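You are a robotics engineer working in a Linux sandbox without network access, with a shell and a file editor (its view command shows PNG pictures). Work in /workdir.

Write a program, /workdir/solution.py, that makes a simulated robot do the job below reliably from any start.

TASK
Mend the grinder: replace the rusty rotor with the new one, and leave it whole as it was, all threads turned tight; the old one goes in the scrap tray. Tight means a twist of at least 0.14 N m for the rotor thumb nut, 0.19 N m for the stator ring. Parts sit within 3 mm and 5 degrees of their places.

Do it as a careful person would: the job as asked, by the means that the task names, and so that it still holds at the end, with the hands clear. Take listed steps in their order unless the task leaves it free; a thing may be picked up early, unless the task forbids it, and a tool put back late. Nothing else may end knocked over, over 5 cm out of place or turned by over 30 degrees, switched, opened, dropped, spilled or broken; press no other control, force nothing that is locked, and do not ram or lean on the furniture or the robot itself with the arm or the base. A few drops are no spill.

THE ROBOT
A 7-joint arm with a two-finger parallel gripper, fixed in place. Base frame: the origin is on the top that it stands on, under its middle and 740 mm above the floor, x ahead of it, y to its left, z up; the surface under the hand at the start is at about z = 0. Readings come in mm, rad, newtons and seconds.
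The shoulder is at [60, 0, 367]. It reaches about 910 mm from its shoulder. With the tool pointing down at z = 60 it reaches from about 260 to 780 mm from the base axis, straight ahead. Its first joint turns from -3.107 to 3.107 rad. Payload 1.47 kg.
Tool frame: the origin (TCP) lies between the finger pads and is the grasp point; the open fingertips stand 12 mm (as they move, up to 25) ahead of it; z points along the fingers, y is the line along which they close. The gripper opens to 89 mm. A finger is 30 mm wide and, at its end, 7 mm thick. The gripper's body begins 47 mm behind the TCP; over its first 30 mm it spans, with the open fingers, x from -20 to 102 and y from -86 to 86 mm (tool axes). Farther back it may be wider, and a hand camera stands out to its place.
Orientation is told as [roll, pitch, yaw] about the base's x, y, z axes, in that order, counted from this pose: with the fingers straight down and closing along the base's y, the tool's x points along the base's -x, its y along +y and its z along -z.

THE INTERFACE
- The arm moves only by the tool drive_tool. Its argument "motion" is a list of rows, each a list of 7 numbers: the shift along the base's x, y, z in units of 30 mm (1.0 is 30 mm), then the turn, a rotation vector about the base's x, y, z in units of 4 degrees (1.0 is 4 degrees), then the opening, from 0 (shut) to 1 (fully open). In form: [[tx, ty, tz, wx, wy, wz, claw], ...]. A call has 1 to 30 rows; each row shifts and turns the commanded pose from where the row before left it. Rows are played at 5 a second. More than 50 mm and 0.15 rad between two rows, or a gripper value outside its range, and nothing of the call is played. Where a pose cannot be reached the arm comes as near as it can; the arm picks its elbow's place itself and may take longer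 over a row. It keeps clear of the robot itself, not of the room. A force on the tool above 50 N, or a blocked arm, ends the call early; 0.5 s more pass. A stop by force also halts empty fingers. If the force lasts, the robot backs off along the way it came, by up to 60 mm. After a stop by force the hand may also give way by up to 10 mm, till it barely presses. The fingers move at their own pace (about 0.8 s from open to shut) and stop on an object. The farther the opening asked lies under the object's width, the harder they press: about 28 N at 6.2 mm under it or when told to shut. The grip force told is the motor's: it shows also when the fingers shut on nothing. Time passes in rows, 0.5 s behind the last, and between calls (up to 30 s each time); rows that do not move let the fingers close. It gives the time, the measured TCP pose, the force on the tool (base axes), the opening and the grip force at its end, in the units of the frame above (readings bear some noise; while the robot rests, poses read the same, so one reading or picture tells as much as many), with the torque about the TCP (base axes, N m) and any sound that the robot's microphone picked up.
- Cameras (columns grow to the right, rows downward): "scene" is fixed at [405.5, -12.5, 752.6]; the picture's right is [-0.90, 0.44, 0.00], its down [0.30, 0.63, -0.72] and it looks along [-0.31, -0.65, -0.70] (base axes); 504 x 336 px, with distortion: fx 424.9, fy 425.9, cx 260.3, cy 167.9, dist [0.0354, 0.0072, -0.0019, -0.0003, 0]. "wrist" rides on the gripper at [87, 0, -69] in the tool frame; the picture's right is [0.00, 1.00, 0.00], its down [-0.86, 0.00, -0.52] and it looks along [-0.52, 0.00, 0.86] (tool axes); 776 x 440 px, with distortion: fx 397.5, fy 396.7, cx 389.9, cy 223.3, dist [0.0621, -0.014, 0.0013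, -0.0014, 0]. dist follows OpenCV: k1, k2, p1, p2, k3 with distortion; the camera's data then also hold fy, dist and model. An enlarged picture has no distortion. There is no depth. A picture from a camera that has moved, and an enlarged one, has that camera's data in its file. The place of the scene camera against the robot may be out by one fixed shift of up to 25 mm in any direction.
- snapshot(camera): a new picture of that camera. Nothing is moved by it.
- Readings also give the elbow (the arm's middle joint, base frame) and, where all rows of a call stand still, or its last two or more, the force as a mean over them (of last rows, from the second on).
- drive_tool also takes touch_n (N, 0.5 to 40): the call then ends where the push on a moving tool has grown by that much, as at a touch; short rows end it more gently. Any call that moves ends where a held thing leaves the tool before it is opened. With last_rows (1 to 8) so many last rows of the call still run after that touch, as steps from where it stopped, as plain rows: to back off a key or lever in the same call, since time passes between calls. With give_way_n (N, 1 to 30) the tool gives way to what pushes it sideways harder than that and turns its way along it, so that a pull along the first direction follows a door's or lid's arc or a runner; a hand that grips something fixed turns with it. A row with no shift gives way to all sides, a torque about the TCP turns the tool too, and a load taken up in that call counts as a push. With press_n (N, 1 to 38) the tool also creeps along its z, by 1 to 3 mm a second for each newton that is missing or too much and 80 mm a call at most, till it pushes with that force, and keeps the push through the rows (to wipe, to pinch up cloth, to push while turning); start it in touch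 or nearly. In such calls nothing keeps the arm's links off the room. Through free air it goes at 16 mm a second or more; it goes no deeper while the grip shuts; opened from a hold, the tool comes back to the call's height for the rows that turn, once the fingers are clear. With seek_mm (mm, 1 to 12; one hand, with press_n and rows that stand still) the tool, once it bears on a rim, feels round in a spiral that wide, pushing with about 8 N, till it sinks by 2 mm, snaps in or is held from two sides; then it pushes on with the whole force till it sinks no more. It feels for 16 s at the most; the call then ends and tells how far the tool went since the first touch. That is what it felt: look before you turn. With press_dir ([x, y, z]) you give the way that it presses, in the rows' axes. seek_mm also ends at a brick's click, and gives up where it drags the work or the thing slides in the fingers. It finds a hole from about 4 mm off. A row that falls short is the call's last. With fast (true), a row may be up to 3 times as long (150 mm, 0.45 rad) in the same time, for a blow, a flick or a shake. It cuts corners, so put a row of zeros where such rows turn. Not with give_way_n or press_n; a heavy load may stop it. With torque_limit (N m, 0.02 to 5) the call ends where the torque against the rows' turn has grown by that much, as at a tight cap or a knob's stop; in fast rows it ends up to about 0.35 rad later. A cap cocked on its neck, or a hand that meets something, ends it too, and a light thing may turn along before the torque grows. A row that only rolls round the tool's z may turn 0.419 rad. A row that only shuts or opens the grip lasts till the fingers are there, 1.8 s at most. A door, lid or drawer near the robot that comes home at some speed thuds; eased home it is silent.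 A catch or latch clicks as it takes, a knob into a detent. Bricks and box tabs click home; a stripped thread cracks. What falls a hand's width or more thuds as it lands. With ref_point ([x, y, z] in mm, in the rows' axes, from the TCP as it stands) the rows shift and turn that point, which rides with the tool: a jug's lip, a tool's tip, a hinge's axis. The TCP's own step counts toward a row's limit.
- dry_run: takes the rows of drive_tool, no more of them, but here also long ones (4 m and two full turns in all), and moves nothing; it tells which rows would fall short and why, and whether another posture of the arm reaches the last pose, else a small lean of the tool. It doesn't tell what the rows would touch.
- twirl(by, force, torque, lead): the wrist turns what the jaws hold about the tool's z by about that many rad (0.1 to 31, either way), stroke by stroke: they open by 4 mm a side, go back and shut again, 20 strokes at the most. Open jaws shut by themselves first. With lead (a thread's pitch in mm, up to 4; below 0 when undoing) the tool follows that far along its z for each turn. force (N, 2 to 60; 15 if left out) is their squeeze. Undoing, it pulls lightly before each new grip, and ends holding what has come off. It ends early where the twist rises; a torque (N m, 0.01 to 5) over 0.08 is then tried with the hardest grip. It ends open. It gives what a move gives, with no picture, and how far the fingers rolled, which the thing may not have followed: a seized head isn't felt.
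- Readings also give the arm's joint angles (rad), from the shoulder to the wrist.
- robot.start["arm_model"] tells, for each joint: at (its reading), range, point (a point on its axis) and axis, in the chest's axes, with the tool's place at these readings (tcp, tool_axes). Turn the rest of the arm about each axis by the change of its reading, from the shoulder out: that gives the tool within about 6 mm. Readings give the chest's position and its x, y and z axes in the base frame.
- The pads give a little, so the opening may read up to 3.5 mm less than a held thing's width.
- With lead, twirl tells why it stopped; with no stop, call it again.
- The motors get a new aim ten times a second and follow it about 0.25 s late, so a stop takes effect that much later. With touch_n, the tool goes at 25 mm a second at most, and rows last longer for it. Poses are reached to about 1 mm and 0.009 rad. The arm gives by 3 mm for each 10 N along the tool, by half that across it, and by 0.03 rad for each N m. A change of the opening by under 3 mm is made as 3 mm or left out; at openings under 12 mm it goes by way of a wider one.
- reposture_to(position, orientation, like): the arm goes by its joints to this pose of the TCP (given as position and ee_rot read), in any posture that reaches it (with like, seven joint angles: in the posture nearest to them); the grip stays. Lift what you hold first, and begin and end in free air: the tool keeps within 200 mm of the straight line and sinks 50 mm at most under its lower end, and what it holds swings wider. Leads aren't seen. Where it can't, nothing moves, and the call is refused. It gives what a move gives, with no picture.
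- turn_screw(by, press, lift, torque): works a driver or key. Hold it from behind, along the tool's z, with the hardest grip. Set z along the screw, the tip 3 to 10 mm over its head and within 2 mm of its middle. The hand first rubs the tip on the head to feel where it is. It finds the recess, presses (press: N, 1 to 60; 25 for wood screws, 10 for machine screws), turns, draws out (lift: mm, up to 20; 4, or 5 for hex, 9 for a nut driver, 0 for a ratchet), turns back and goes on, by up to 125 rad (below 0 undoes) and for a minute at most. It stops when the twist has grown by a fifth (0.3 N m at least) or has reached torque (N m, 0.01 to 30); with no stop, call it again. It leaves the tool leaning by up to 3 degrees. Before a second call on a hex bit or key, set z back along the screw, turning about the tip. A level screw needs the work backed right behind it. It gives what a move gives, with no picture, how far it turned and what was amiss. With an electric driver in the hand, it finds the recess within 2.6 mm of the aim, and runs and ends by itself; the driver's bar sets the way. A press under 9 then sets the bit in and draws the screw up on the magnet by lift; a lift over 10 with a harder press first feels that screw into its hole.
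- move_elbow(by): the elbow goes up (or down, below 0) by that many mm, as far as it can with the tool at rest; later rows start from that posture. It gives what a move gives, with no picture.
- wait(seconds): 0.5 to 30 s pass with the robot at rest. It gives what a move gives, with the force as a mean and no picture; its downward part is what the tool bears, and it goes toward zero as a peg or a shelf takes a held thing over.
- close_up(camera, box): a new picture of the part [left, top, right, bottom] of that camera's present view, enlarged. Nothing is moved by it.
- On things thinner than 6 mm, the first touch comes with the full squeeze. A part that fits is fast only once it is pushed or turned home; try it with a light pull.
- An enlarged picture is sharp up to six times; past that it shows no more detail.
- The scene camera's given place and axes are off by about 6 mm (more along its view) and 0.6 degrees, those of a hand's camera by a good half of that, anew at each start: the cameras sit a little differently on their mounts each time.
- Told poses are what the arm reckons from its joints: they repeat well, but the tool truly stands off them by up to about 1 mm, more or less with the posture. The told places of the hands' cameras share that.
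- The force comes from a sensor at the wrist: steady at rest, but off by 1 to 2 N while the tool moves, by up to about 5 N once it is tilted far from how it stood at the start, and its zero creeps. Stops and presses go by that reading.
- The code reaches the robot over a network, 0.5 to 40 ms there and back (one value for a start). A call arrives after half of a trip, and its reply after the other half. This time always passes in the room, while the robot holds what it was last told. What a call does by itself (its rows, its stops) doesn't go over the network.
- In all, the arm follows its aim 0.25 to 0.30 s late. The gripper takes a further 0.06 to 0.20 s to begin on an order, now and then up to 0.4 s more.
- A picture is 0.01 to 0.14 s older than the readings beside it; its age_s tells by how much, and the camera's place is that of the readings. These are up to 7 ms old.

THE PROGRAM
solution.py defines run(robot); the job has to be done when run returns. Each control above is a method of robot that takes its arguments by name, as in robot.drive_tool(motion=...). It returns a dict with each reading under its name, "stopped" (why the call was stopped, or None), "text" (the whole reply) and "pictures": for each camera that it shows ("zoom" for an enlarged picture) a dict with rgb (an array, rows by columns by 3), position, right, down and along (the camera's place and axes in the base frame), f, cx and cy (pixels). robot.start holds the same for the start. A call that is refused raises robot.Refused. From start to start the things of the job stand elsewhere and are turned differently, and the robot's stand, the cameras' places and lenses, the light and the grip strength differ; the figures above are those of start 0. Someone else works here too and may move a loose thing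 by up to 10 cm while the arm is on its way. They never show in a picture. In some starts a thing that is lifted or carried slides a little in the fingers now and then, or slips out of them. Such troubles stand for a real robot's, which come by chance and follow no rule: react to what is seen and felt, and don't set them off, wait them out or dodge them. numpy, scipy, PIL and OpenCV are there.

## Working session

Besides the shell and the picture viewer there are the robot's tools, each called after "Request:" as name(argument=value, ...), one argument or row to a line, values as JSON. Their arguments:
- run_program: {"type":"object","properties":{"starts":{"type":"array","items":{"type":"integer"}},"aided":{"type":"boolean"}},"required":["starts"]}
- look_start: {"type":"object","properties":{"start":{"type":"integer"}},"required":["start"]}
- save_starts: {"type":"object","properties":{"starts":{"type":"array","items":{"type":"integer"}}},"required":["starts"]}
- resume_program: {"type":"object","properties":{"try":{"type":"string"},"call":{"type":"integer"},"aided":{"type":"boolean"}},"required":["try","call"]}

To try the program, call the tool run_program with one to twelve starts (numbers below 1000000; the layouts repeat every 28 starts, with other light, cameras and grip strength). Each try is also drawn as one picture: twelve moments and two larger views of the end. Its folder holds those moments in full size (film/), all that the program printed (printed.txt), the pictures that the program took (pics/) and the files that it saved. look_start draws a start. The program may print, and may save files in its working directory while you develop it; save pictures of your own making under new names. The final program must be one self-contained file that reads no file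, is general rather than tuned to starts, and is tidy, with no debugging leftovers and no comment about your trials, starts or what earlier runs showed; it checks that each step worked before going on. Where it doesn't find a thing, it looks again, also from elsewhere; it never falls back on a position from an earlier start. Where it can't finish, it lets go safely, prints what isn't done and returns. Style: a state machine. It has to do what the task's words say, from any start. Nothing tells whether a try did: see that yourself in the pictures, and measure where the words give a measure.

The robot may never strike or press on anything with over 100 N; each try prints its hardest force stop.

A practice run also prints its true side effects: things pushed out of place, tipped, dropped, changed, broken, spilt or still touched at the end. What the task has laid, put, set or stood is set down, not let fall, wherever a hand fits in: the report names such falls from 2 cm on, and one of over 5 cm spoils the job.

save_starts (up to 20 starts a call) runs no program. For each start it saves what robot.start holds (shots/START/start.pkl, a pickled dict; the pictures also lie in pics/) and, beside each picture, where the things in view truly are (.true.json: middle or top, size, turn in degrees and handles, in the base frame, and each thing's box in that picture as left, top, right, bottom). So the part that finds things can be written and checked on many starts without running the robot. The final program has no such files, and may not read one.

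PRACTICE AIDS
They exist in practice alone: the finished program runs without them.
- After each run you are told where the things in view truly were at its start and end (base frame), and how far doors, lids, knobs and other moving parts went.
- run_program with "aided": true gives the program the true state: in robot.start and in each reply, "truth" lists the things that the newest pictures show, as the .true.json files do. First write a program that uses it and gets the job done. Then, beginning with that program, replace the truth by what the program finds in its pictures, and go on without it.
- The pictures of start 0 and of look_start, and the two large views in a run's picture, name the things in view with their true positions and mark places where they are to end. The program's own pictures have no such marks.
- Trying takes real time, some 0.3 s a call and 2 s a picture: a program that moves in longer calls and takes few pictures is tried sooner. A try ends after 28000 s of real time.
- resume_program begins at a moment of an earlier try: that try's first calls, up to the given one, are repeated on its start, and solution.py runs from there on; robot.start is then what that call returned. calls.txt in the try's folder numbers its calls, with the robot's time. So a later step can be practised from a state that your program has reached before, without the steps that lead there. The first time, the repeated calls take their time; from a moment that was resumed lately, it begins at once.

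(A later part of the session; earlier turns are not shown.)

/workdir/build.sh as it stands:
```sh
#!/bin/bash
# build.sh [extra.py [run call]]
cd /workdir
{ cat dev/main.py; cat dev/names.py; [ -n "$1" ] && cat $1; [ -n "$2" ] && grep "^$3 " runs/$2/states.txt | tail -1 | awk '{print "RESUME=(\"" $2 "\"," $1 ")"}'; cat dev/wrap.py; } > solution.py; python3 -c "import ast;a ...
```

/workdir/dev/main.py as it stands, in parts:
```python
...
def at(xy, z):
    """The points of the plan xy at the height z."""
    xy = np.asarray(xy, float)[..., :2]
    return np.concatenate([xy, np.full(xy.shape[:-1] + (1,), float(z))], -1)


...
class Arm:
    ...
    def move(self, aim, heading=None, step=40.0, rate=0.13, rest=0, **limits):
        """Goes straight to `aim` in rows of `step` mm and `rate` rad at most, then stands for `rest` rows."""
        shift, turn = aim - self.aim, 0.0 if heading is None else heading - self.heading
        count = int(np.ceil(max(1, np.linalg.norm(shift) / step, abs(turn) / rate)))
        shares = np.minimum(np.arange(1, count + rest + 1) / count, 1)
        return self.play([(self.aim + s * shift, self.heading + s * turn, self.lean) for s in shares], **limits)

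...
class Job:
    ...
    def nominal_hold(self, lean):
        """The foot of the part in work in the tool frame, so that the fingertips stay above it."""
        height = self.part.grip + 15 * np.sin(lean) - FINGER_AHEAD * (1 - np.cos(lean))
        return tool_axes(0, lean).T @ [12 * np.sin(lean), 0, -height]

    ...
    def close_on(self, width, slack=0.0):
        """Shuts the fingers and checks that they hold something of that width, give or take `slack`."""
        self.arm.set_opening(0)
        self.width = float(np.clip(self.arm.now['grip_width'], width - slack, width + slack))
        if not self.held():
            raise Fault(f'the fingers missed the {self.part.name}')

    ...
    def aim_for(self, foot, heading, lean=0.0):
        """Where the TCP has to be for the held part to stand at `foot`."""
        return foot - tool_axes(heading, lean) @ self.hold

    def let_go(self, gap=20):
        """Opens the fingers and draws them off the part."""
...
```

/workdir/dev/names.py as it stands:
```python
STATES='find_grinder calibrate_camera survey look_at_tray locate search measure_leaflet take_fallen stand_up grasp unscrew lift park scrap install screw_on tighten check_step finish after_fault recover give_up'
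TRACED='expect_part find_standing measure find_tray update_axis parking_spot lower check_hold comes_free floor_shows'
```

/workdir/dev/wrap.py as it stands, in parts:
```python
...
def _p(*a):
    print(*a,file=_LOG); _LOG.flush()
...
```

```bash
cd /workdir && cat > dev/x_tight2.py <<'E'

# practice experiment: how much twist does the tightened part bear, back and onward, in small steps?
def PRE(job):
    arm=job.arm; check=job.check_step; NM={'stator ring':'stator ring','thumb nut':'rotor thumb nut'}; job.steps=job.steps[:8]
    tn=job.turn; last=[0]
    def turn(*a,**k):
        h=arm.heading; r=tn(*a,**k); last[0]=h-arm.heading; return r
    job.turn=turn
    def f():
        part,goal=job.steps[0]
        if part.pitch and goal=='grinder':
            net=last[0]; t0=job.robot.wait(seconds=0.5)['ft_torque'][2]
            arm.move(at(job.axis,part.seat+part.grip+45)); job.hold=job.nominal_hold(0); arm.move(job.aim_for(part.foot,arm.heading),step=6,rest=1); job.close_on(part.width)
            rows=[]; h0=arm.heading
            for d in STEPS:
                job.turn(d,0.04)
                rows.append('%.3f:%.2f/%.0f'%(arm.heading-h0,arm.now['ft_torque'][2]-t0,job.robot.T[NM[part.name]]['yaw']))
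            _p('TIGHT',part.name,'net %.2f'%net,*rows)
            job.turn(-0.9,0.04,torque_limit=1.6*part.twist); job.let_go(); part.foot=at(job.axis,part.seat)
        return check()
    job.check_step=f
STEPS=[-0.007]*5+[0.035]+[0.007]*4
E
./build.sh dev/x_tight2.py
```

```text
(no output)
```

Request:
run_program(
  starts=[642,623,633,629,628,636],
  aided=true,
)

```text
start 642: the program ran to its end; ended at 546 s after 359 calls; force stops 0; side effects: none; picture: runs/064_start642/film.png
truly, at the start (base frame, mm): new rotor middle [208.0, 386.0, 21.0], turned -162.0 degrees; grinder hopper middle [425.0, 330.0, 134.0], turned 180.0 degrees; hopper lid middle [425.0, 330.0, 165.0], turned 180.0 degrees; stator ring middle [425.0, 330.0, 89.0], turned 180.0 degrees; scrap top [695.0, 305.0, 13.0], turned 180.0 degrees
truly, at the end (base frame, mm): new rotor middle [425.0, 330.0, 81.0], turned -162.0 degrees; grinder hopper middle [546.0, 387.0, 34.0], turned -178.0 degrees; hopper lid middle [546.0, 258.0, 22.0], turned 177.0 degrees; rotor thumb nut middle [425.0, 330.0, 100.0], turned -68.0 degrees; stator ring middle [425.0, 330.0, 89.0], turned -109.0 degrees; rusty rotor middle [695.0, 305.0, 25.0], turned 161.0 degrees; scrap top [695.0, 305.0, 13.0], turned 180.0 degrees; colloid grinder middle [432.0, 273.0, 56.0], turned 180.0 degrees; grinder kit board middle [425.0, 285.0, 5.0], turned 180.0 degrees; scrap tray middle [695.0, 305.0, 22.0], turned 180.0 degrees
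The grinder is whole and tight with its new rotor; the rusty one lies in the scrap tray.
t 546 thumb nut#203:the fingers missed the thumb nut

start 623: the program ran to its end; ended at 531 s after 359 calls; force stops 0; side effects: none; picture: runs/064_start623/film.png
truly, at the start (base frame, mm): new rotor middle [193.0, -355.0, 21.0], turned 124.0 degrees; grinder hopper middle [230.0, -525.0, 134.0], turned 90.0 degrees; hopper lid middle [230.0, -525.0, 165.0], turned 90.0 degrees; stator ring middle [230.0, -525.0, 89.0], turned 90.0 degrees; scrap top [205.0, -795.0, 13.0], turned 90.0 degrees
truly, at the end (base frame, mm): new rotor middle [230.0, -525.0, 81.0], turned 124.0 degrees; grinder hopper middle [286.0, -630.0, 34.0], turned 92.0 degrees; hopper lid middle [158.0, -645.0, 22.0], turned 92.0 degrees; rotor thumb nut middle [230.0, -525.0, 100.0], turned -120.0 degrees; stator ring middle [230.0, -525.0, 89.0], turned 161.0 degrees; rusty rotor middle [202.0, -781.0, 25.0], turned 85.0 degrees; scrap top [205.0, -795.0, 13.0], turned 90.0 degrees; colloid grinder middle [173.0, -532.0, 56.0], turned 90.0 degrees; grinder kit board middle [185.0, -525.0, 5.0], turned 90.0 degrees; scrap tray middle [205.0, -795.0, 22.0], turned 90.0 degrees; grinder leaflet middle [-104.0, -598.0, 133.0], turned 91.0 degrees
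The grinder is whole and tight with its new rotor; the rusty one lies in the scrap tray.
t 531 thumb nut#205:stopped in row 10: the held thing left the to

start 633: the program ran to its end; ended at 507 s after 333 calls; force stops 0; side effects: none; picture: runs/064_start633/film.png
truly, at the start (base frame, mm): new rotor middle [474.0, -448.0, 21.0], turned 124.0 degrees; grinder hopper middle [286.0, -534.0, 134.0], turned 45.0 degrees; hopper lid middle [286.0, -534.0, 165.0], turned 45.0 degrees; stator ring middle [286.0, -534.0, 89.0], turned 45.0 degrees; scrap top [78.0, -707.0, 13.0], turned 45.0 degrees; grinder leaflet middle [125.0, -233.0, 133.0], turned 47.0 degrees; colloid grinder middle [241.0, -499.0, 56.0], turned 45.0 degrees; grinder kit board middle [255.0, -502.0, 5.0], turned 45.0 degrees
truly, at the end (base frame, mm): new rotor middle [287.0, -534.0, 81.0], turned 124.0 degrees; grinder hopper middle [118.0, -575.0, 34.0], turned 39.0 degrees; hopper lid middle [375.0, -382.0, 22.0], turned 44.0 degrees; rotor thumb nut middle [287.0, -534.0, 100.0], turned 179.0 degrees; stator ring middle [287.0, -534.0, 89.0], turned 114.0 degrees; rusty rotor middle [78.0, -707.0, 25.0], turned 23.0 degrees; scrap top [78.0, -707.0, 13.0], turned 45.0 degrees; colloid grinder middle [241.0, -499.0, 56.0], turned 45.0 degrees; grinder kit board middle [255.0, -502.0, 5.0], turned 45.0 degrees; scrap tray middle [78.0, -707.0, 22.0], turned 45.0 degrees; grinder leaflet middle [125.0, -233.0, 133.0], turned 47.0 degrees
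The grinder is whole and tight with its new rotor; the rusty one lies in the scrap tray.
t 507

start 629: the program ran to its end; ended at 649 s after 401 calls; force stops 0; side effects: none; picture: runs/064_start629/film.png
truly, at the start (base frame, mm): new rotor middle [209.0, -267.0, 21.0], turned -10.0 degrees; grinder hopper middle [230.0, -525.0, 134.0], turned 90.0 degrees; hopper lid middle [230.0, -525.0, 165.0], turned 90.0 degrees; stator ring middle [230.0, -525.0, 89.0], turned 90.0 degrees; scrap top [205.0, -795.0, 13.0], turned 90.0 degrees; colloid grinder middle [173.0, -532.0, 56.0], turned 90.0 degrees; grinder kit board middle [185.0, -525.0, 5.0], turned 90.0 degrees; grinder leaflet middle [-146.0, -609.0, 133.0], turned 78.0 degrees
truly, at the end (base frame, mm): new rotor middle [230.0, -524.0, 81.0], turned -10.0 degrees; grinder hopper middle [286.0, -628.0, 34.0], turned 92.0 degrees; hopper lid middle [157.0, -645.0, 22.0], turned 92.0 degrees; rotor thumb nut middle [230.0, -525.0, 100.0], turned -130.0 degrees; stator ring middle [230.0, -525.0, 89.0], turned 165.0 degrees; rusty rotor middle [201.0, -783.0, 25.0], turned 86.0 degrees; scrap top [205.0, -795.0, 13.0], turned 90.0 degrees; colloid grinder middle [173.0, -532.0, 56.0], turned 90.0 degrees; grinder kit board middle [185.0, -525.0, 5.0], turned 90.0 degrees; scrap tray middle [205.0, -795.0, 22.0], turned 90.0 degrees
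The grinder is whole and tight with its new rotor; the rusty one lies in the scrap tray.
t 648 stator ring#91:stopped in row 11: the held thing left the to

start 628: the program ran to its end; ended at 520 s after 343 calls; force stops 0; side effects: none; picture: runs/064_start628/film.png
truly, at the start (base frame, mm): new rotor middle [484.0, 527.0, 21.0], turned 109.0 degrees; grinder hopper middle [580.0, 425.0, 134.0], turned 90.0 degrees; hopper lid middle [580.0, 425.0, 165.0], turned 90.0 degrees; stator ring middle [580.0, 425.0, 89.0], turned 90.0 degrees; scrap top [555.0, 155.0, 13.0], turned 90.0 degrees; grinder leaflet middle [205.0, 367.0, 133.0], turned 92.0 degrees
truly, at the end (base frame, mm): new rotor middle [579.0, 425.0, 81.0], turned 108.0 degrees; grinder hopper middle [460.0, 272.0, 34.0], turned 51.0 degrees; hopper lid middle [635.0, 273.0, 22.0], turned 88.0 degrees; rotor thumb nut middle [579.0, 425.0, 100.0], turned -141.0 degrees; stator ring middle [579.0, 425.0, 89.0], turned 157.0 degrees; rusty rotor middle [555.0, 154.0, 25.0], turned 68.0 degrees; scrap top [555.0, 155.0, 13.0], turned 90.0 degrees; colloid grinder middle [522.0, 418.0, 56.0], turned 90.0 degrees; grinder kit board middle [534.0, 425.0, 5.0], turned 90.0 degrees; scrap tray middle [555.0, 155.0, 22.0], turned 90.0 degrees; grinder leaflet middle [205.0, 367.0, 133.0], turned 92.0 degrees
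The grinder is whole and tight with its new rotor; the rusty one lies in the scrap tray.
t 520

start 636: the program ran to its end; ended at 502 s after 340 calls; force stops 0; side effects: none; picture: runs/064_start636/film.png
truly, at the start (base frame, mm): new rotor middle [419.0, 25.0, 21.0], turned 100.0 degrees; grinder hopper middle [640.0, -103.0, 134.0], turned 135.0 degrees; hopper lid middle [640.0, -103.0, 165.0], turned 135.0 degrees; stator ring middle [640.0, -103.0, 89.0], turned 135.0 degrees; scrap top [813.0, -311.0, 13.0], turned 135.0 degrees; colloid grinder middle [605.0, -148.0, 56.0], turned 135.0 degrees; grinder kit board middle [608.0, -134.0, 5.0], turned 135.0 degrees; grinder leaflet middle [400.0, -442.0, 133.0], turned 140.0 degrees
truly, at the end (base frame, mm): new rotor middle [640.0, -102.0, 81.0], turned 101.0 degrees; grinder hopper middle [553.0, 50.0, 34.0], turned 139.0 degrees; hopper lid middle [664.0, -255.0, 22.0], turned 134.0 degrees; rotor thumb nut middle [640.0, -103.0, 100.0], turned -91.0 degrees; stator ring middle [640.0, -103.0, 89.0], turned -156.0 degrees; rusty rotor middle [799.0, -307.0, 25.0], turned 121.0 degrees; scrap top [813.0, -311.0, 13.0], turned 135.0 degrees; colloid grinder middle [604.0, -148.0, 56.0], turned 135.0 degrees; grinder kit board middle [608.0, -134.0, 5.0], turned 135.0 degrees; scrap tray middle [813.0, -311.0, 22.0], turned 135.0 degrees
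The grinder is whole and tight with its new rotor; the rusty one lies in the scrap tray.
t 502
```

```bash
cd /workdir && grep -H "^TIGHT" runs/064_*/log.txt | sed 's/runs\/064_start//; s/\/log.txt:TIGHT//' | cut -c1-260
```

```text
623 thumb nut net 0.03 -0.007:0.05/-117 -0.014:0.19/-117 -0.021:0.25/-118 -0.028:0.24/-118 -0.035:0.24/-118 0.000:-0.11/-118 0.007:-0.12/-118 0.014:-0.14/-118 0.021:-0.15/-118 0.028:-0.16/-118
623 stator ring net 0.02 -0.007:-0.02/162 -0.014:0.30/162 -0.021:0.22/162 -0.028:0.31/161 -0.035:0.32/161 0.000:-0.33/161 0.007:-0.33/162 0.014:-0.32/162 0.021:-0.31/163 0.028:-0.21/163
628 thumb nut net 0.23 -0.007:0.19/-140 -0.014:0.21/-140 -0.021:0.23/-140 -0.028:0.18/-140 -0.035:0.25/-140 0.000:-0.22/-140 0.007:-0.23/-140 0.014:-0.23/-140 0.021:-0.21/-140 0.028:-0.23/-139
628 stator ring net 0.15 -0.007:0.29/157 -0.014:0.17/157 -0.021:0.20/157 -0.028:0.19/156 -0.035:0.45/156 0.000:-0.36/157 0.007:-0.31/157 0.014:-0.36/158 0.021:-0.35/158 0.028:-0.27/158
629 thumb nut net 0.18 -0.007:0.20/-129 -0.014:0.23/-129 -0.021:0.24/-129 -0.028:0.22/-129 -0.035:0.23/-130 0.000:-0.23/-129 0.007:-0.23/-129 0.014:-0.20/-129 0.021:-0.14/-129 0.028:-0.19/-128
629 stator ring net 0.07 -0.007:0.21/165 -0.014:0.34/165 -0.021:0.34/165 -0.028:0.26/164 -0.035:0.28/164 0.000:-0.33/165 0.007:-0.27/165 0.014:-0.19/165 0.021:-0.21/166 0.028:-0.22/167
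633 thumb nut net 0.09 -0.007:0.20/-178 -0.014:0.20/-178 -0.021:0.21/-179 -0.028:0.23/-179 -0.035:0.23/-179 0.000:-0.22/-179 0.007:-0.21/-178 0.014:-0.17/-178 0.021:-0.21/-178 0.028:-0.18/-178
633 stator ring net 0.05 -0.007:0.28/114 -0.014:0.19/114 -0.021:0.25/113 -0.028:0.26/113 -0.035:0.30/113 0.000:-0.35/113 0.007:-0.34/114 0.014:-0.22/114 0.021:-0.25/114 0.028:-0.22/115
636 thumb nut net 0.06 -0.007:0.00/-90 -0.014:0.17/-90 -0.021:0.23/-90 -0.028:0.22/-90 -0.035:0.21/-91 0.000:-0.22/-90 0.007:-0.02/-90 0.014:-0.19/-90 0.021:-0.17/-89 0.028:-0.19/-89
636 stator ring net 0.01 -0.007:0.18/-154 -0.014:0.26/-155 -0.021:0.31/-155 -0.028:0.17/-155 -0.035:0.31/-156 0.000:-0.32/-155 0.007:-0.33/-154 0.014:-0.21/-154 0.021:-0.32/-154 0.028:-0.29/-153
642 thumb nut net 0.06 -0.007:0.20/-67 -0.014:0.21/-67 -0.021:0.24/-68 -0.028:0.22/-68 -0.035:0.19/-68 0.000:-0.25/-68 0.007:-0.23/-68 0.014:-0.24/-67 0.021:-0.24/-67 0.028:-0.19/-67
642 stator ring net 0.06 -0.007:-0.03/-109 -0.014:0.23/-109 -0.021:0.35/-109 -0.028:0.24/-110 -0.035:0.20/-110 0.000:-0.35/-109 0.007:-0.30/-109 0.014:-0.18/-108 0.021:-0.33/-108 0.028:-0.24/-107
```

```bash
cd /workdir && cp dev/main.py dev/main_v9.py && cp dev/main.py solution.py && wc solution.py && awk 'length>120' solution.py | wc -l && python3 -m py_compile solution.py && (python3 -m pyflakes solution.py || true) && sed -n 1,420p solution.py
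```

```text
 1431  9117 74000 solution.py
0
"""Replace the rusty rotor of the colloid grinder and put the grinder together again.

Lengths are in mm and angles in rad, in the robot's base frame unless told otherwise.
The grinder's frame has its origin on the spindle, v towards the motor and u towards the switch.
"""
from contextlib import suppress
from dataclasses import dataclass
from functools import partial
from itertools import combinations, product

import cv2
import numpy as np
from scipy.ndimage import gaussian_filter
from scipy.optimize import least_squares
from scipy.spatial.transform import Rotation

FULL_OPENING = 88.8
CAMERA = (87.0, 0.0, -69.0)     # the wrist camera's place in the tool frame
FINGER_AHEAD = 25.0         # the fingertips stand this far ahead of the TCP at most
STROKE = 2.0                # the wrist rolls this far to either side
TRIES = 20                  # faults that one step may have
WRIST = (247.0, 76.0)       # the wrist lies this far behind the TCP and beside the tool's axis
ARM_LENGTH = 637.0          # from the shoulder to the wrist, with the elbow still a little bent
NEAREST = 260.0             # least distance of the hand from the shoulder's axis

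TABLE_Z, BOARD_Z, TRAY_Z, PLATE_Z = 0.0, 9.0, 13.0, 22.0
MOTOR_TOP, SWITCH_TOP, SPINDLE_TOP, FLANGE_TOP = 104.0, 85.0, 103.0, 58.0
TRAY_TOP, ROBOT_FOOT_TOP = 35.0, 90.0
BACK_OF_BOARD = 185.0       # v behind which the leaflet stands
LEAFLET_WIDTH = 420.0
LEAFLET_STEPS = (60.0, 130.0, 200.0, 270.0)     # it leans back, so its room is kept free in steps of these heights

# colours as (least hue, greatest hue, least saturation)
GREEN, BLUE, RED = (120, 186, 0.2), (188, 230, 0.35), (-20, 9, 0.55)
PALE_RED, BRASS, RUST = (-20, 12, 0.3), (28, 65, 0.3), (5, 32, 0.35)


class Fault(Exception):
    """A step did not work; the job can go on once the robot has looked again."""


class OutOfReach(Fault):
    """The arm fell short of a pose."""


class Stuck(Exception):
    """The job cannot be finished."""


@dataclass(eq=False)
class Part:
    """A round part. Heights other than `seat` count from its foot."""
    name: str
    seat: float             # z of the foot in the whole grinder
    grip: float             # height of the TCP when it is held
    width: float            # what the fingers read when it is held
    profile: list           # (radius, height) of its outer rims, from the foot up
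    circles: list           # (radius, height) of the edges that show from above
    tilts: tuple            # degrees by which its axis is off the upright when it has fallen over
    waist: float = 14.0     # height at which it is gripped when it has fallen over
    likeness: float = 0.56  # how well its edges must agree with the pictures then
    colour: tuple = None    # of its top face; None for bare steel or white
    pitch: float = 0.0
    thread: float = 0.0     # length of thread in engagement
    twist: float = 0.0      # least twist that counts as tight, N m
    flanks: list = None     # the edges that show while it is held, if they are others
    foot: np.ndarray = None     # where it was seen last
    turned: float = 0.0         # how far the hand has turned it in all

    def __post_init__(self):
        self.radius, self.height = np.max(self.profile, 0)
        self.opening = self.width + 20
        self.viewed_from = max(self.grip, self.height) + 75

    def underside(self, upright):
        """How far it reaches below its middle when the cosine of its tilt is `upright`."""
        return max(r * np.sqrt(1 - upright ** 2) + (self.height / 2 - h) * upright for r, h in self.profile)


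@dataclass
class Grip:
    """A way to take a fallen part."""
    cost: float
    aim: np.ndarray
    heading: float
    askew: float            # the turn from the part's top to the camera's side of the hand
    width: float
    opening: float


@dataclass
class Leaflet:
    """Its foot in the grinder's frame. Till that is measured, all the room behind the board counts as taken."""
    middle: tuple = (0.0, BACK_OF_BOARD + 25)
    turn: float = 0.0
    half_width: float = 330.0

    def offsets(self, uv):
        """How far places are along its foot and behind it."""
        return (uv - self.middle) @ unit(self.turn + np.array([0, np.pi / 2])).T

    def covers(self, uv):
        along, behind = self.offsets(uv)
        return abs(along) < self.half_width and behind > -10


def grinder_parts():
    """The parts from the top down, and the new rotor."""
    rotor = dict(seat=69, grip=28, width=39.5, tilts=(90, 107, 180),
                 profile=[(5.3, 0), (19.3, 0), (20, 11), (16, 24), (5.3, 24)],
                 circles=[(15.92, 24.4), (5.27, 24.4)])
    return (Part('hopper lid', seat=152, grip=36, width=18, tilts=(140, 180), waist=8, likeness=0.7,
                 profile=[(26, 0), (26, 7), (29.7, 7), (29.7, 9), (9, 9), (9, 26)],
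                 circles=[(29.7, 9)]),
            Part('hopper', seat=109, grip=49, width=58, tilts=(74, 90, 180), waist=40,
                 profile=[(14.5, 0), (17, 0), (17, 10.4), (24, 10.4), (29, 31), (29, 50), (27.2, 50)],
                 circles=[(27.15, 50.4), (28.75, 50.4)]),
            Part('stator ring', seat=59, grip=40, width=57, tilts=(90, 180), waist=30, likeness=0.48,
                 profile=[(23, 0), (28, 0), (28, 21.4), (29, 21.4), (29, 41.5), (25, 48.3), (25, 60), (18, 60)],
                 circles=[(17.87, 59), (24.9, 59)],
                 flanks=[(24.75, 60), (24.9, 48.3), (29, 41.5), (29, 21.4), (28, 15)],
                 pitch=1.5, thread=5, twist=0.19),
            Part('thumb nut', seat=93, grip=28, width=23.5, tilts=(90,), likeness=0.54, colour=BRASS,
                 profile=[(4.2, 0), (11.7, 0), (11.7, 14), (4.2, 14)],
                 circles=[(10.88, 14.4), (4.25, 14.4)],
                 pitch=1.25, thread=8, twist=0.14),
            Part('rusty rotor', colour=RUST, **rotor),
            Part('new rotor', **rotor))


# ---------------------------------------------------------------- geometry

def unit(angle):
    return np.stack([np.cos(angle), np.sin(angle)], -1)


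def wrap(angle):
    return (angle + np.pi) % (2 * np.pi) - np.pi


def at(xy, z):
    """The points of the plan xy at the height z."""
    xy = np.asarray(xy, float)[..., :2]
    return np.concatenate([xy, np.full(xy.shape[:-1] + (1,), float(z))], -1)


def apart(a, b):
    """Distance in the plan."""
    return np.linalg.norm(np.asarray(a)[..., :2] - np.asarray(b)[..., :2], axis=-1)


def off_line(points, start, end):
    """Distance in the plan from the straight way between start and end."""
    points, start, end = (np.asarray(p)[..., :2] for p in (points, start, end))
    way = end - start
    share = np.clip(np.sum((points - start) * way, -1) / (np.sum(way * way, -1) + 1e-6), 0, 1)
    return apart(points, start + share[..., None] * way)


def grid(middle, cells, step):
    """A square of points in the plan, `cells` steps to each side of its middle."""
    line = np.arange(-cells, cells + 1) * step
    return np.asarray(middle, float)[:2] + np.stack(np.meshgrid(line, line, indexing='ij'), -1)


def attitude(heading, lean):
    """The tool's turn from straight down: camera towards `heading`, fingers leaning that way."""
    return Rotation.from_euler('xyz', [0, lean, heading + np.pi])


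def tool_axes(heading, lean):
    """The tool's x, y and z as columns."""
    return attitude(heading, lean).as_matrix() * [-1, 1, -1]


# ---------------------------------------------------------------- pictures

def edge_field(rgb):
    """Per pixel a complex number: its size (0 to 1) tells of an edge, its angle is twice that of the edge's normal."""
    down, right = np.gradient(cv2.GaussianBlur(np.sqrt(rgb + 8), (0, 0), 1.2), axis=(0, 1))
    return ((down + 1j * right) ** 2).sum(-1) / ((down ** 2 + right ** 2).sum(-1) + 0.05)


class View:
    """A picture and its camera. `mount` corrects the camera's told place and turn, in its own axes."""

    def __init__(self, picture, mount=np.zeros(6)):
        self.picture = picture
        self.rgb = np.asarray(picture['rgb'], np.float32)
        self.remount(mount)

    def remount(self, mount):
        axes = np.array([self.picture[key] for key in ('right', 'down', 'along')], float).T
        self.eye = np.array(self.picture['position'], float) + axes @ mount[:3]
        self.axes = axes @ Rotation.from_rotvec(mount[3:]).as_matrix()

    def rays(self, points):
        return (points - self.eye) @ self.axes

    def pixels(self, points):
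        """The columns and rows at which points show, and which of them lie in the picture."""
        camera, rays = self.picture, self.rays(points)
        x, y = np.moveaxis(np.clip(rays[..., :2] / np.maximum(rays[..., 2:], 1e-3), -1.5, 1.5), -1, 0)
        k1, k2, p1, p2, k3 = camera.get('dist', [0] * 5)
        r2 = x * x + y * y
        gain = 1 + r2 * (k1 + r2 * (k2 + r2 * k3))
        column = camera['cx'] + camera['f'] * (x * gain + 2 * p1 * x * y + p2 * (r2 + 2 * x * x))
        row = camera['cy'] + camera.get('fy', camera['f']) * (y * gain + p1 * (r2 + 2 * y * y) + 2 * p2 * x * y)
        rows, columns = self.rgb.shape[:2]
        return column, row, (column > 1) & (column < columns - 2) & (row > 1) & (row < rows - 2)

    def colours(self, points):
        """The colours at a 2-D array of points, and which of them lie in the picture."""
        column, row, seen = self.pixels(points)
        rgb = cv2.remap(self.rgb, column.astype(np.float32), row.astype(np.float32), cv2.INTER_CUBIC,
                        borderMode=cv2.BORDER_REPLICATE)
        return np.maximum(rgb, 0), seen

    def shows(self, colour, points):
        """Which of the points have that colour."""
        rgb, seen = self.colours(points)
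        hue, saturation, value = np.moveaxis(cv2.cvtColor(rgb, cv2.COLOR_RGB2HSV), -1, 0)
        return seen & ((hue - colour[0]) % 360 < colour[1] - colour[0]) & (saturation > colour[2]) & (value > 15)

    def meet(self, rays, z):
        """Where rays, in the camera's axes, meet the height z."""
        ways = rays @ self.axes.T
        return self.eye + ways * (z - self.eye[2]) / ways[:, 2:]

    def circle_scores(self, near, cells, step, radius, z):
        """For each middle on a grid, how much of a level circle round it runs along edges (0 to 1)."""
        rim = int(radius / step) + 5
        rgb, seen = self.colours(at(grid(near, cells + rim, step), z))
        edges = edge_field(rgb) * seen
        x, y = np.moveaxis(grid((0, 0), rim, step), -1, 0)
        band = np.exp(-0.5 * ((np.hypot(x, y) - radius) / step) ** 2)
        band, twice = band / band.sum(), 2 * np.arctan2(y, x)
        scores = cv2.filter2D(edges.real, -1, band * np.cos(twice)) + cv2.filter2D(edges.imag, -1, band * np.sin(twice))
        return scores[rim:-rim, rim:-rim]

    def candidates(self, circles, near, reach, least):
        """Feet at the height of `near` and within `reach` of it over which such circles show, best first."""
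        step = float(np.clip((self.eye[2] - near[2] - circles[0][1]) / 280, 0.5, 1.2))
        cells = int(reach / step)
        scores = np.mean([self.circle_scores(near, cells, step, r, near[2] + h) for r, h in circles], 0)
        peaks = (scores >= cv2.dilate(scores, np.ones((15, 15)))) & (scores > least)
        return at(grid(near, cells, step)[peaks], near[2])[np.argsort(-scores[peaks])][:6]

    def edge(self, middle, radius, span):
        """Rays to the strongest edge within `span` of a level circle, at 72 places round it."""
        ways = unit(np.arange(72) * np.pi / 36)
        radii = radius + np.arange(-span - 0.5, span + 0.51, 0.1)
        rgb, seen = self.colours(at(middle[:2] + ways[:, None] * radii[:, None], middle[2]))
        slope = np.linalg.norm(np.gradient(cv2.GaussianBlur(rgb, (9, 1), 2.0), axis=1), axis=-1)[:, 4:-4]
        best = slope.argmax(1)
        clear = (best > 0) & (best < slope.shape[1] - 1) & seen.all(1) & (slope.max(1) > 0.8)
        return self.rays(at(middle[:2] + ways * radii[best + 4, None], middle[2])[clear])

    def fit(self, circles, foot, level=True):
        """The foot that fits the circles' edges best, and for each circle the share of it that agrees.

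        With `level` the foot keeps its height; without, the circles' size in the picture tells it.
        """
        def misses(guess):
            z = foot[2] if level else guess[2]
            return [apart(self.meet(rays, z + h), guess) - r for rays, (r, h) in zip(edges, circles)]

        foot = np.array(foot, float)
        for span in (1.0, 0.7):
            edges = [self.edge(foot + [0, 0, h], r, span) for r, h in circles]
            if sum(map(len, edges)) < 12:
                return foot, np.zeros(len(circles))
            foot = least_squares(lambda guess: np.concatenate(misses(guess)), foot, loss='cauchy', f_scale=0.2).x
        return foot, np.array([np.sum(np.abs(miss) < 0.4) / 72 for miss in misses(foot)])

    def resembles(self, part, foot):
        """Whether the top face of a part at that foot has the part's colours."""
        ways = unit(np.arange(36) * np.pi / 18)[:, None]
        radius, height = part.circles[0]
        face = at(foot[:2] + ways * radius * np.array([[0.6], [0.8]]), foot[2] + height)
        if part.colour:
            return self.shows(part.colour, face).mean() > 0.5
        if part.height > height + 10:
            knob = at(foot[:2] + ways * [[2], [5]], foot[2] + part.height)
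            return np.median(self.colours(knob)[0]) < 0.55 * np.median(self.colours(face)[0])
        return part.height > 30 or max(self.shows(c, face).mean() for c in (RUST, BRASS)) < 0.3

    def measure(self, circles, near):
        """The foot of a part that may have slid from `near`, also up or down, or None."""
        fits = [self.fit(circles, foot, level=False) for rise in (0, -3, 3, -6, -10)
                for foot in self.candidates(circles, near + [0, 0, rise], 16, 0.15)[:1]]
        foot, shares = max(fits, key=lambda fit: fit[1].mean(), default=(None, np.zeros(1)))
        return foot if shares.mean() > 0.3 else None

    def find(self, part, near, reach, least=0.42):
        """The foot of the part, if it stands within `reach` of `near` and at least that share of its edges shows."""
        fits = [self.fit(part.circles, foot) for foot in self.candidates(part.circles, near, reach, least - 0.02)]
        for foot, shares in sorted(fits, key=lambda fit: -fit[1].mean()):
            if shares.min() > 0.6 * least and shares.mean() > least and self.resembles(part, foot):
                return foot
        return None


def largest_patch(mask):
    count, labels, stats, _ = cv2.connectedComponentsWithStats(mask.astype(np.uint8))
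    return labels == 1 + stats[1:, cv2.CC_STAT_AREA].argmax() if count > 1 else mask


def without_specks(mask, size):
    return cv2.morphologyEx(mask.astype(np.uint8), cv2.MORPH_OPEN, np.ones((size, size)))


def filled(mask):
    """The convex hull of a mask."""
    hull = np.zeros(mask.shape, np.uint8)
    if mask.any():
        cv2.fillConvexPoly(hull, cv2.convexHull(cv2.findNonZero(mask.astype(np.uint8))), 1)
    return hull > 0


def spot_grinder(view):
    """Roughly the middle of the blue machine on the green board, or None."""
    plan = grid((0, 0), 250, 4.0)
    green = without_specks(view.shows(GREEN, at(plan, BOARD_Z)), 3)
    board = filled(largest_patch(cv2.dilate(green, np.ones((9, 9)))))
    blue = largest_patch(view.shows(BLUE, at(plan, MOTOR_TOP / 2)) & board)
    return plan[blue].mean(0) if blue.sum() > 300 else None


def edge_pieces(part, poses, eye):
    """Short pieces of the part's rims and outline in each pose: both their ends, and which the eye can see.

    A pose is a row of the part's middle and of the way from its foot to its top. The eye sees a rim or a face
    as far round the axis as the cosine of that angle stays above a limit.
    """
    def unhidden(radius, height):
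        share = np.clip((slices - height) / (along - height), 1e-6, 0.99)
        near, far = (1 - share) * radius, share * distance
        limits = ((np.interp(slices, h, r) - 0.5) ** 2 - near ** 2 - far ** 2) / (2 * near * far)
        return np.where(share > 1e-6, limits, -2).max(1, keepdims=True)

    r, h = (np.array(part.profile, float) - [0, part.height / 2]).T
    slices = np.arange(h[0] + 0.4, h[-1], 3.6)
    axes, sight = poses[:, 3:], eye - poses[:, :3]
    along = np.sum(sight * axes, -1, keepdims=True)
    distance = np.linalg.norm(sight - along * axes, axis=-1, keepdims=True)
    across = (sight - along * axes) / distance
    faces = (r[:-1] + np.diff(r) * (along - h[:-1]) / (np.diff(h) + 1e-6)) / distance
    bends = np.diff(np.arctan2(np.diff(h), np.diff(r)), prepend=-1, append=4)
    angles = np.arange(16) * np.pi / 8
    ends, visible = [], []
    for k in np.flatnonzero(bends > 0.45):
        rim = at(1.02 * r[k] * unit(angles[:, None] + [-0.2, 0.2]), h[k])
        ends.append(np.broadcast_to(rim, (len(poses), *rim.shape)))
        limit = faces[:, max(k - 1, 0):k + 1].min(1, keepdims=True)
        visible.append(np.cos(angles) > np.maximum(limit, unhidden(r[k], h[k])))
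    for k in np.flatnonzero(np.diff(h) > 4):
        ways = unit(np.arccos(np.clip(faces[:, k, None, None], -1, 1)) * [[1], [-1]])
        stops = np.linspace((r[k], h[k]), (r[k + 1], h[k + 1]), int((h[k + 1] - h[k]) / 6) + 2)
        for piece in np.stack([stops[:-1], stops[1:]], 1):
            ends.append(at(ways * piece[:, :1], 0) + piece[:, 1:] * [0, 0, 1])
            visible.append((np.abs(faces[:, [k, k]]) < 1) & (faces[:, [k]] > unhidden(*piece.mean(0))))
    frames = np.stack([across, np.cross(axes, across), axes], 1)
    return poses[:, None, None, :3] + np.concatenate(ends, 1) @ frames[:, None], np.concatenate(visible, 1)


def edge_agreement(views, fields, part, poses):
    """For each pose, how much of the part's edges runs along edges in the views (0 to 1)."""
    agreeing = shown = whole = 0
    for view, field in zip(views, fields):
        ends, visible = edge_pieces(part, poses, view.eye)
        column, row, seen = view.pixels(ends)
        seen = seen.all(-1)
        way = np.diff(row + 1j * column)[..., 0] * visible
        edges = field[tuple(np.rint(line.mean(-1) * seen).astype(int) for line in (row, column))]
        agreeing -= np.sum(seen * np.abs(way) * (edges * np.exp(-2j * np.angle(way))).real, 1)
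        shown += np.sum(seen * np.abs(way), 1)
        whole += np.sum(np.abs(way), 1)
    return agreeing / np.maximum(shown, 0.6 * whole)


def resting_poses(part, points):
    """The poses in which the part may have come to rest on these points."""
    axes = [(*np.sin(tilt) * unit(yaw), np.cos(tilt)) for tilt in np.radians((0, 25) + part.tilts)
            for yaw in np.linspace(0, 2 * np.pi, int(17.9 * np.sin(tilt)) + 1, endpoint=False)]
    return np.vstack([np.c_[points + [0, 0, part.underside(axis[2])], np.tile(axis, (len(points), 1))]
                      for axis in axes])


def best_pose(views, part, poses, spindle):
    """How well (0 to 1) the best pose at or near one of these agrees with the views, and that pose.

    Poses in line with the spindle are left out, since the grinder's own rims agree with them.
    """
    fields = [edge_field(view.rgb) for view in views]
    for view, field in zip(views, fields):
        column, row, seen = view.pixels(poses[:, :3])
        busy = gaussian_filter(np.abs(field), part.radius)[(row * seen).astype(int), (column * seen).astype(int)]
        poses = poses[~seen | (busy > 0.12)]
    if not len(poses):
        return 0.0, None
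    steps = np.diag([1, 1, 1, 0.05, 0.05, 0.05])
    steps, tries = np.vstack([np.zeros(6), steps, -steps]), poses[:, None]
    for blur, keep, step in ((3, 200, 2.0), (2, 60, 1.5), (1, 20, 0.9), (0.7, 5, 0.4)):
        blurred = [gaussian_filter(field, blur) for field in fields]
        for _ in range(3):
            batches = np.array_split(tries.reshape(-1, 6), tries.size // 12000 + 1)
            scores = np.hstack([edge_agreement(views, blurred, part, some) for some in batches]).reshape(len(tries), -1)
            scores *= (apart(tries, spindle) > 9) | (np.abs(tries[..., 5]) < 0.97)
            best = np.argsort(-scores.max(1))[:keep]
            poses = tries[best, scores[best].argmax(1)]
            tries = poses[:, None] + step * steps
            tries[..., 3:] /= np.linalg.norm(tries[..., 3:], axis=-1, keepdims=True)
    return scores.max(), poses[0]


def calibrate(views, lid, feet):
    """The wrist camera's mount and the lid's foot that agree best with these views of the lid."""
    def misses(guess):
        parts = [guess[:3] / 3.5, guess[3:6] / 0.007]
python3.13: No module named pyflakes
```

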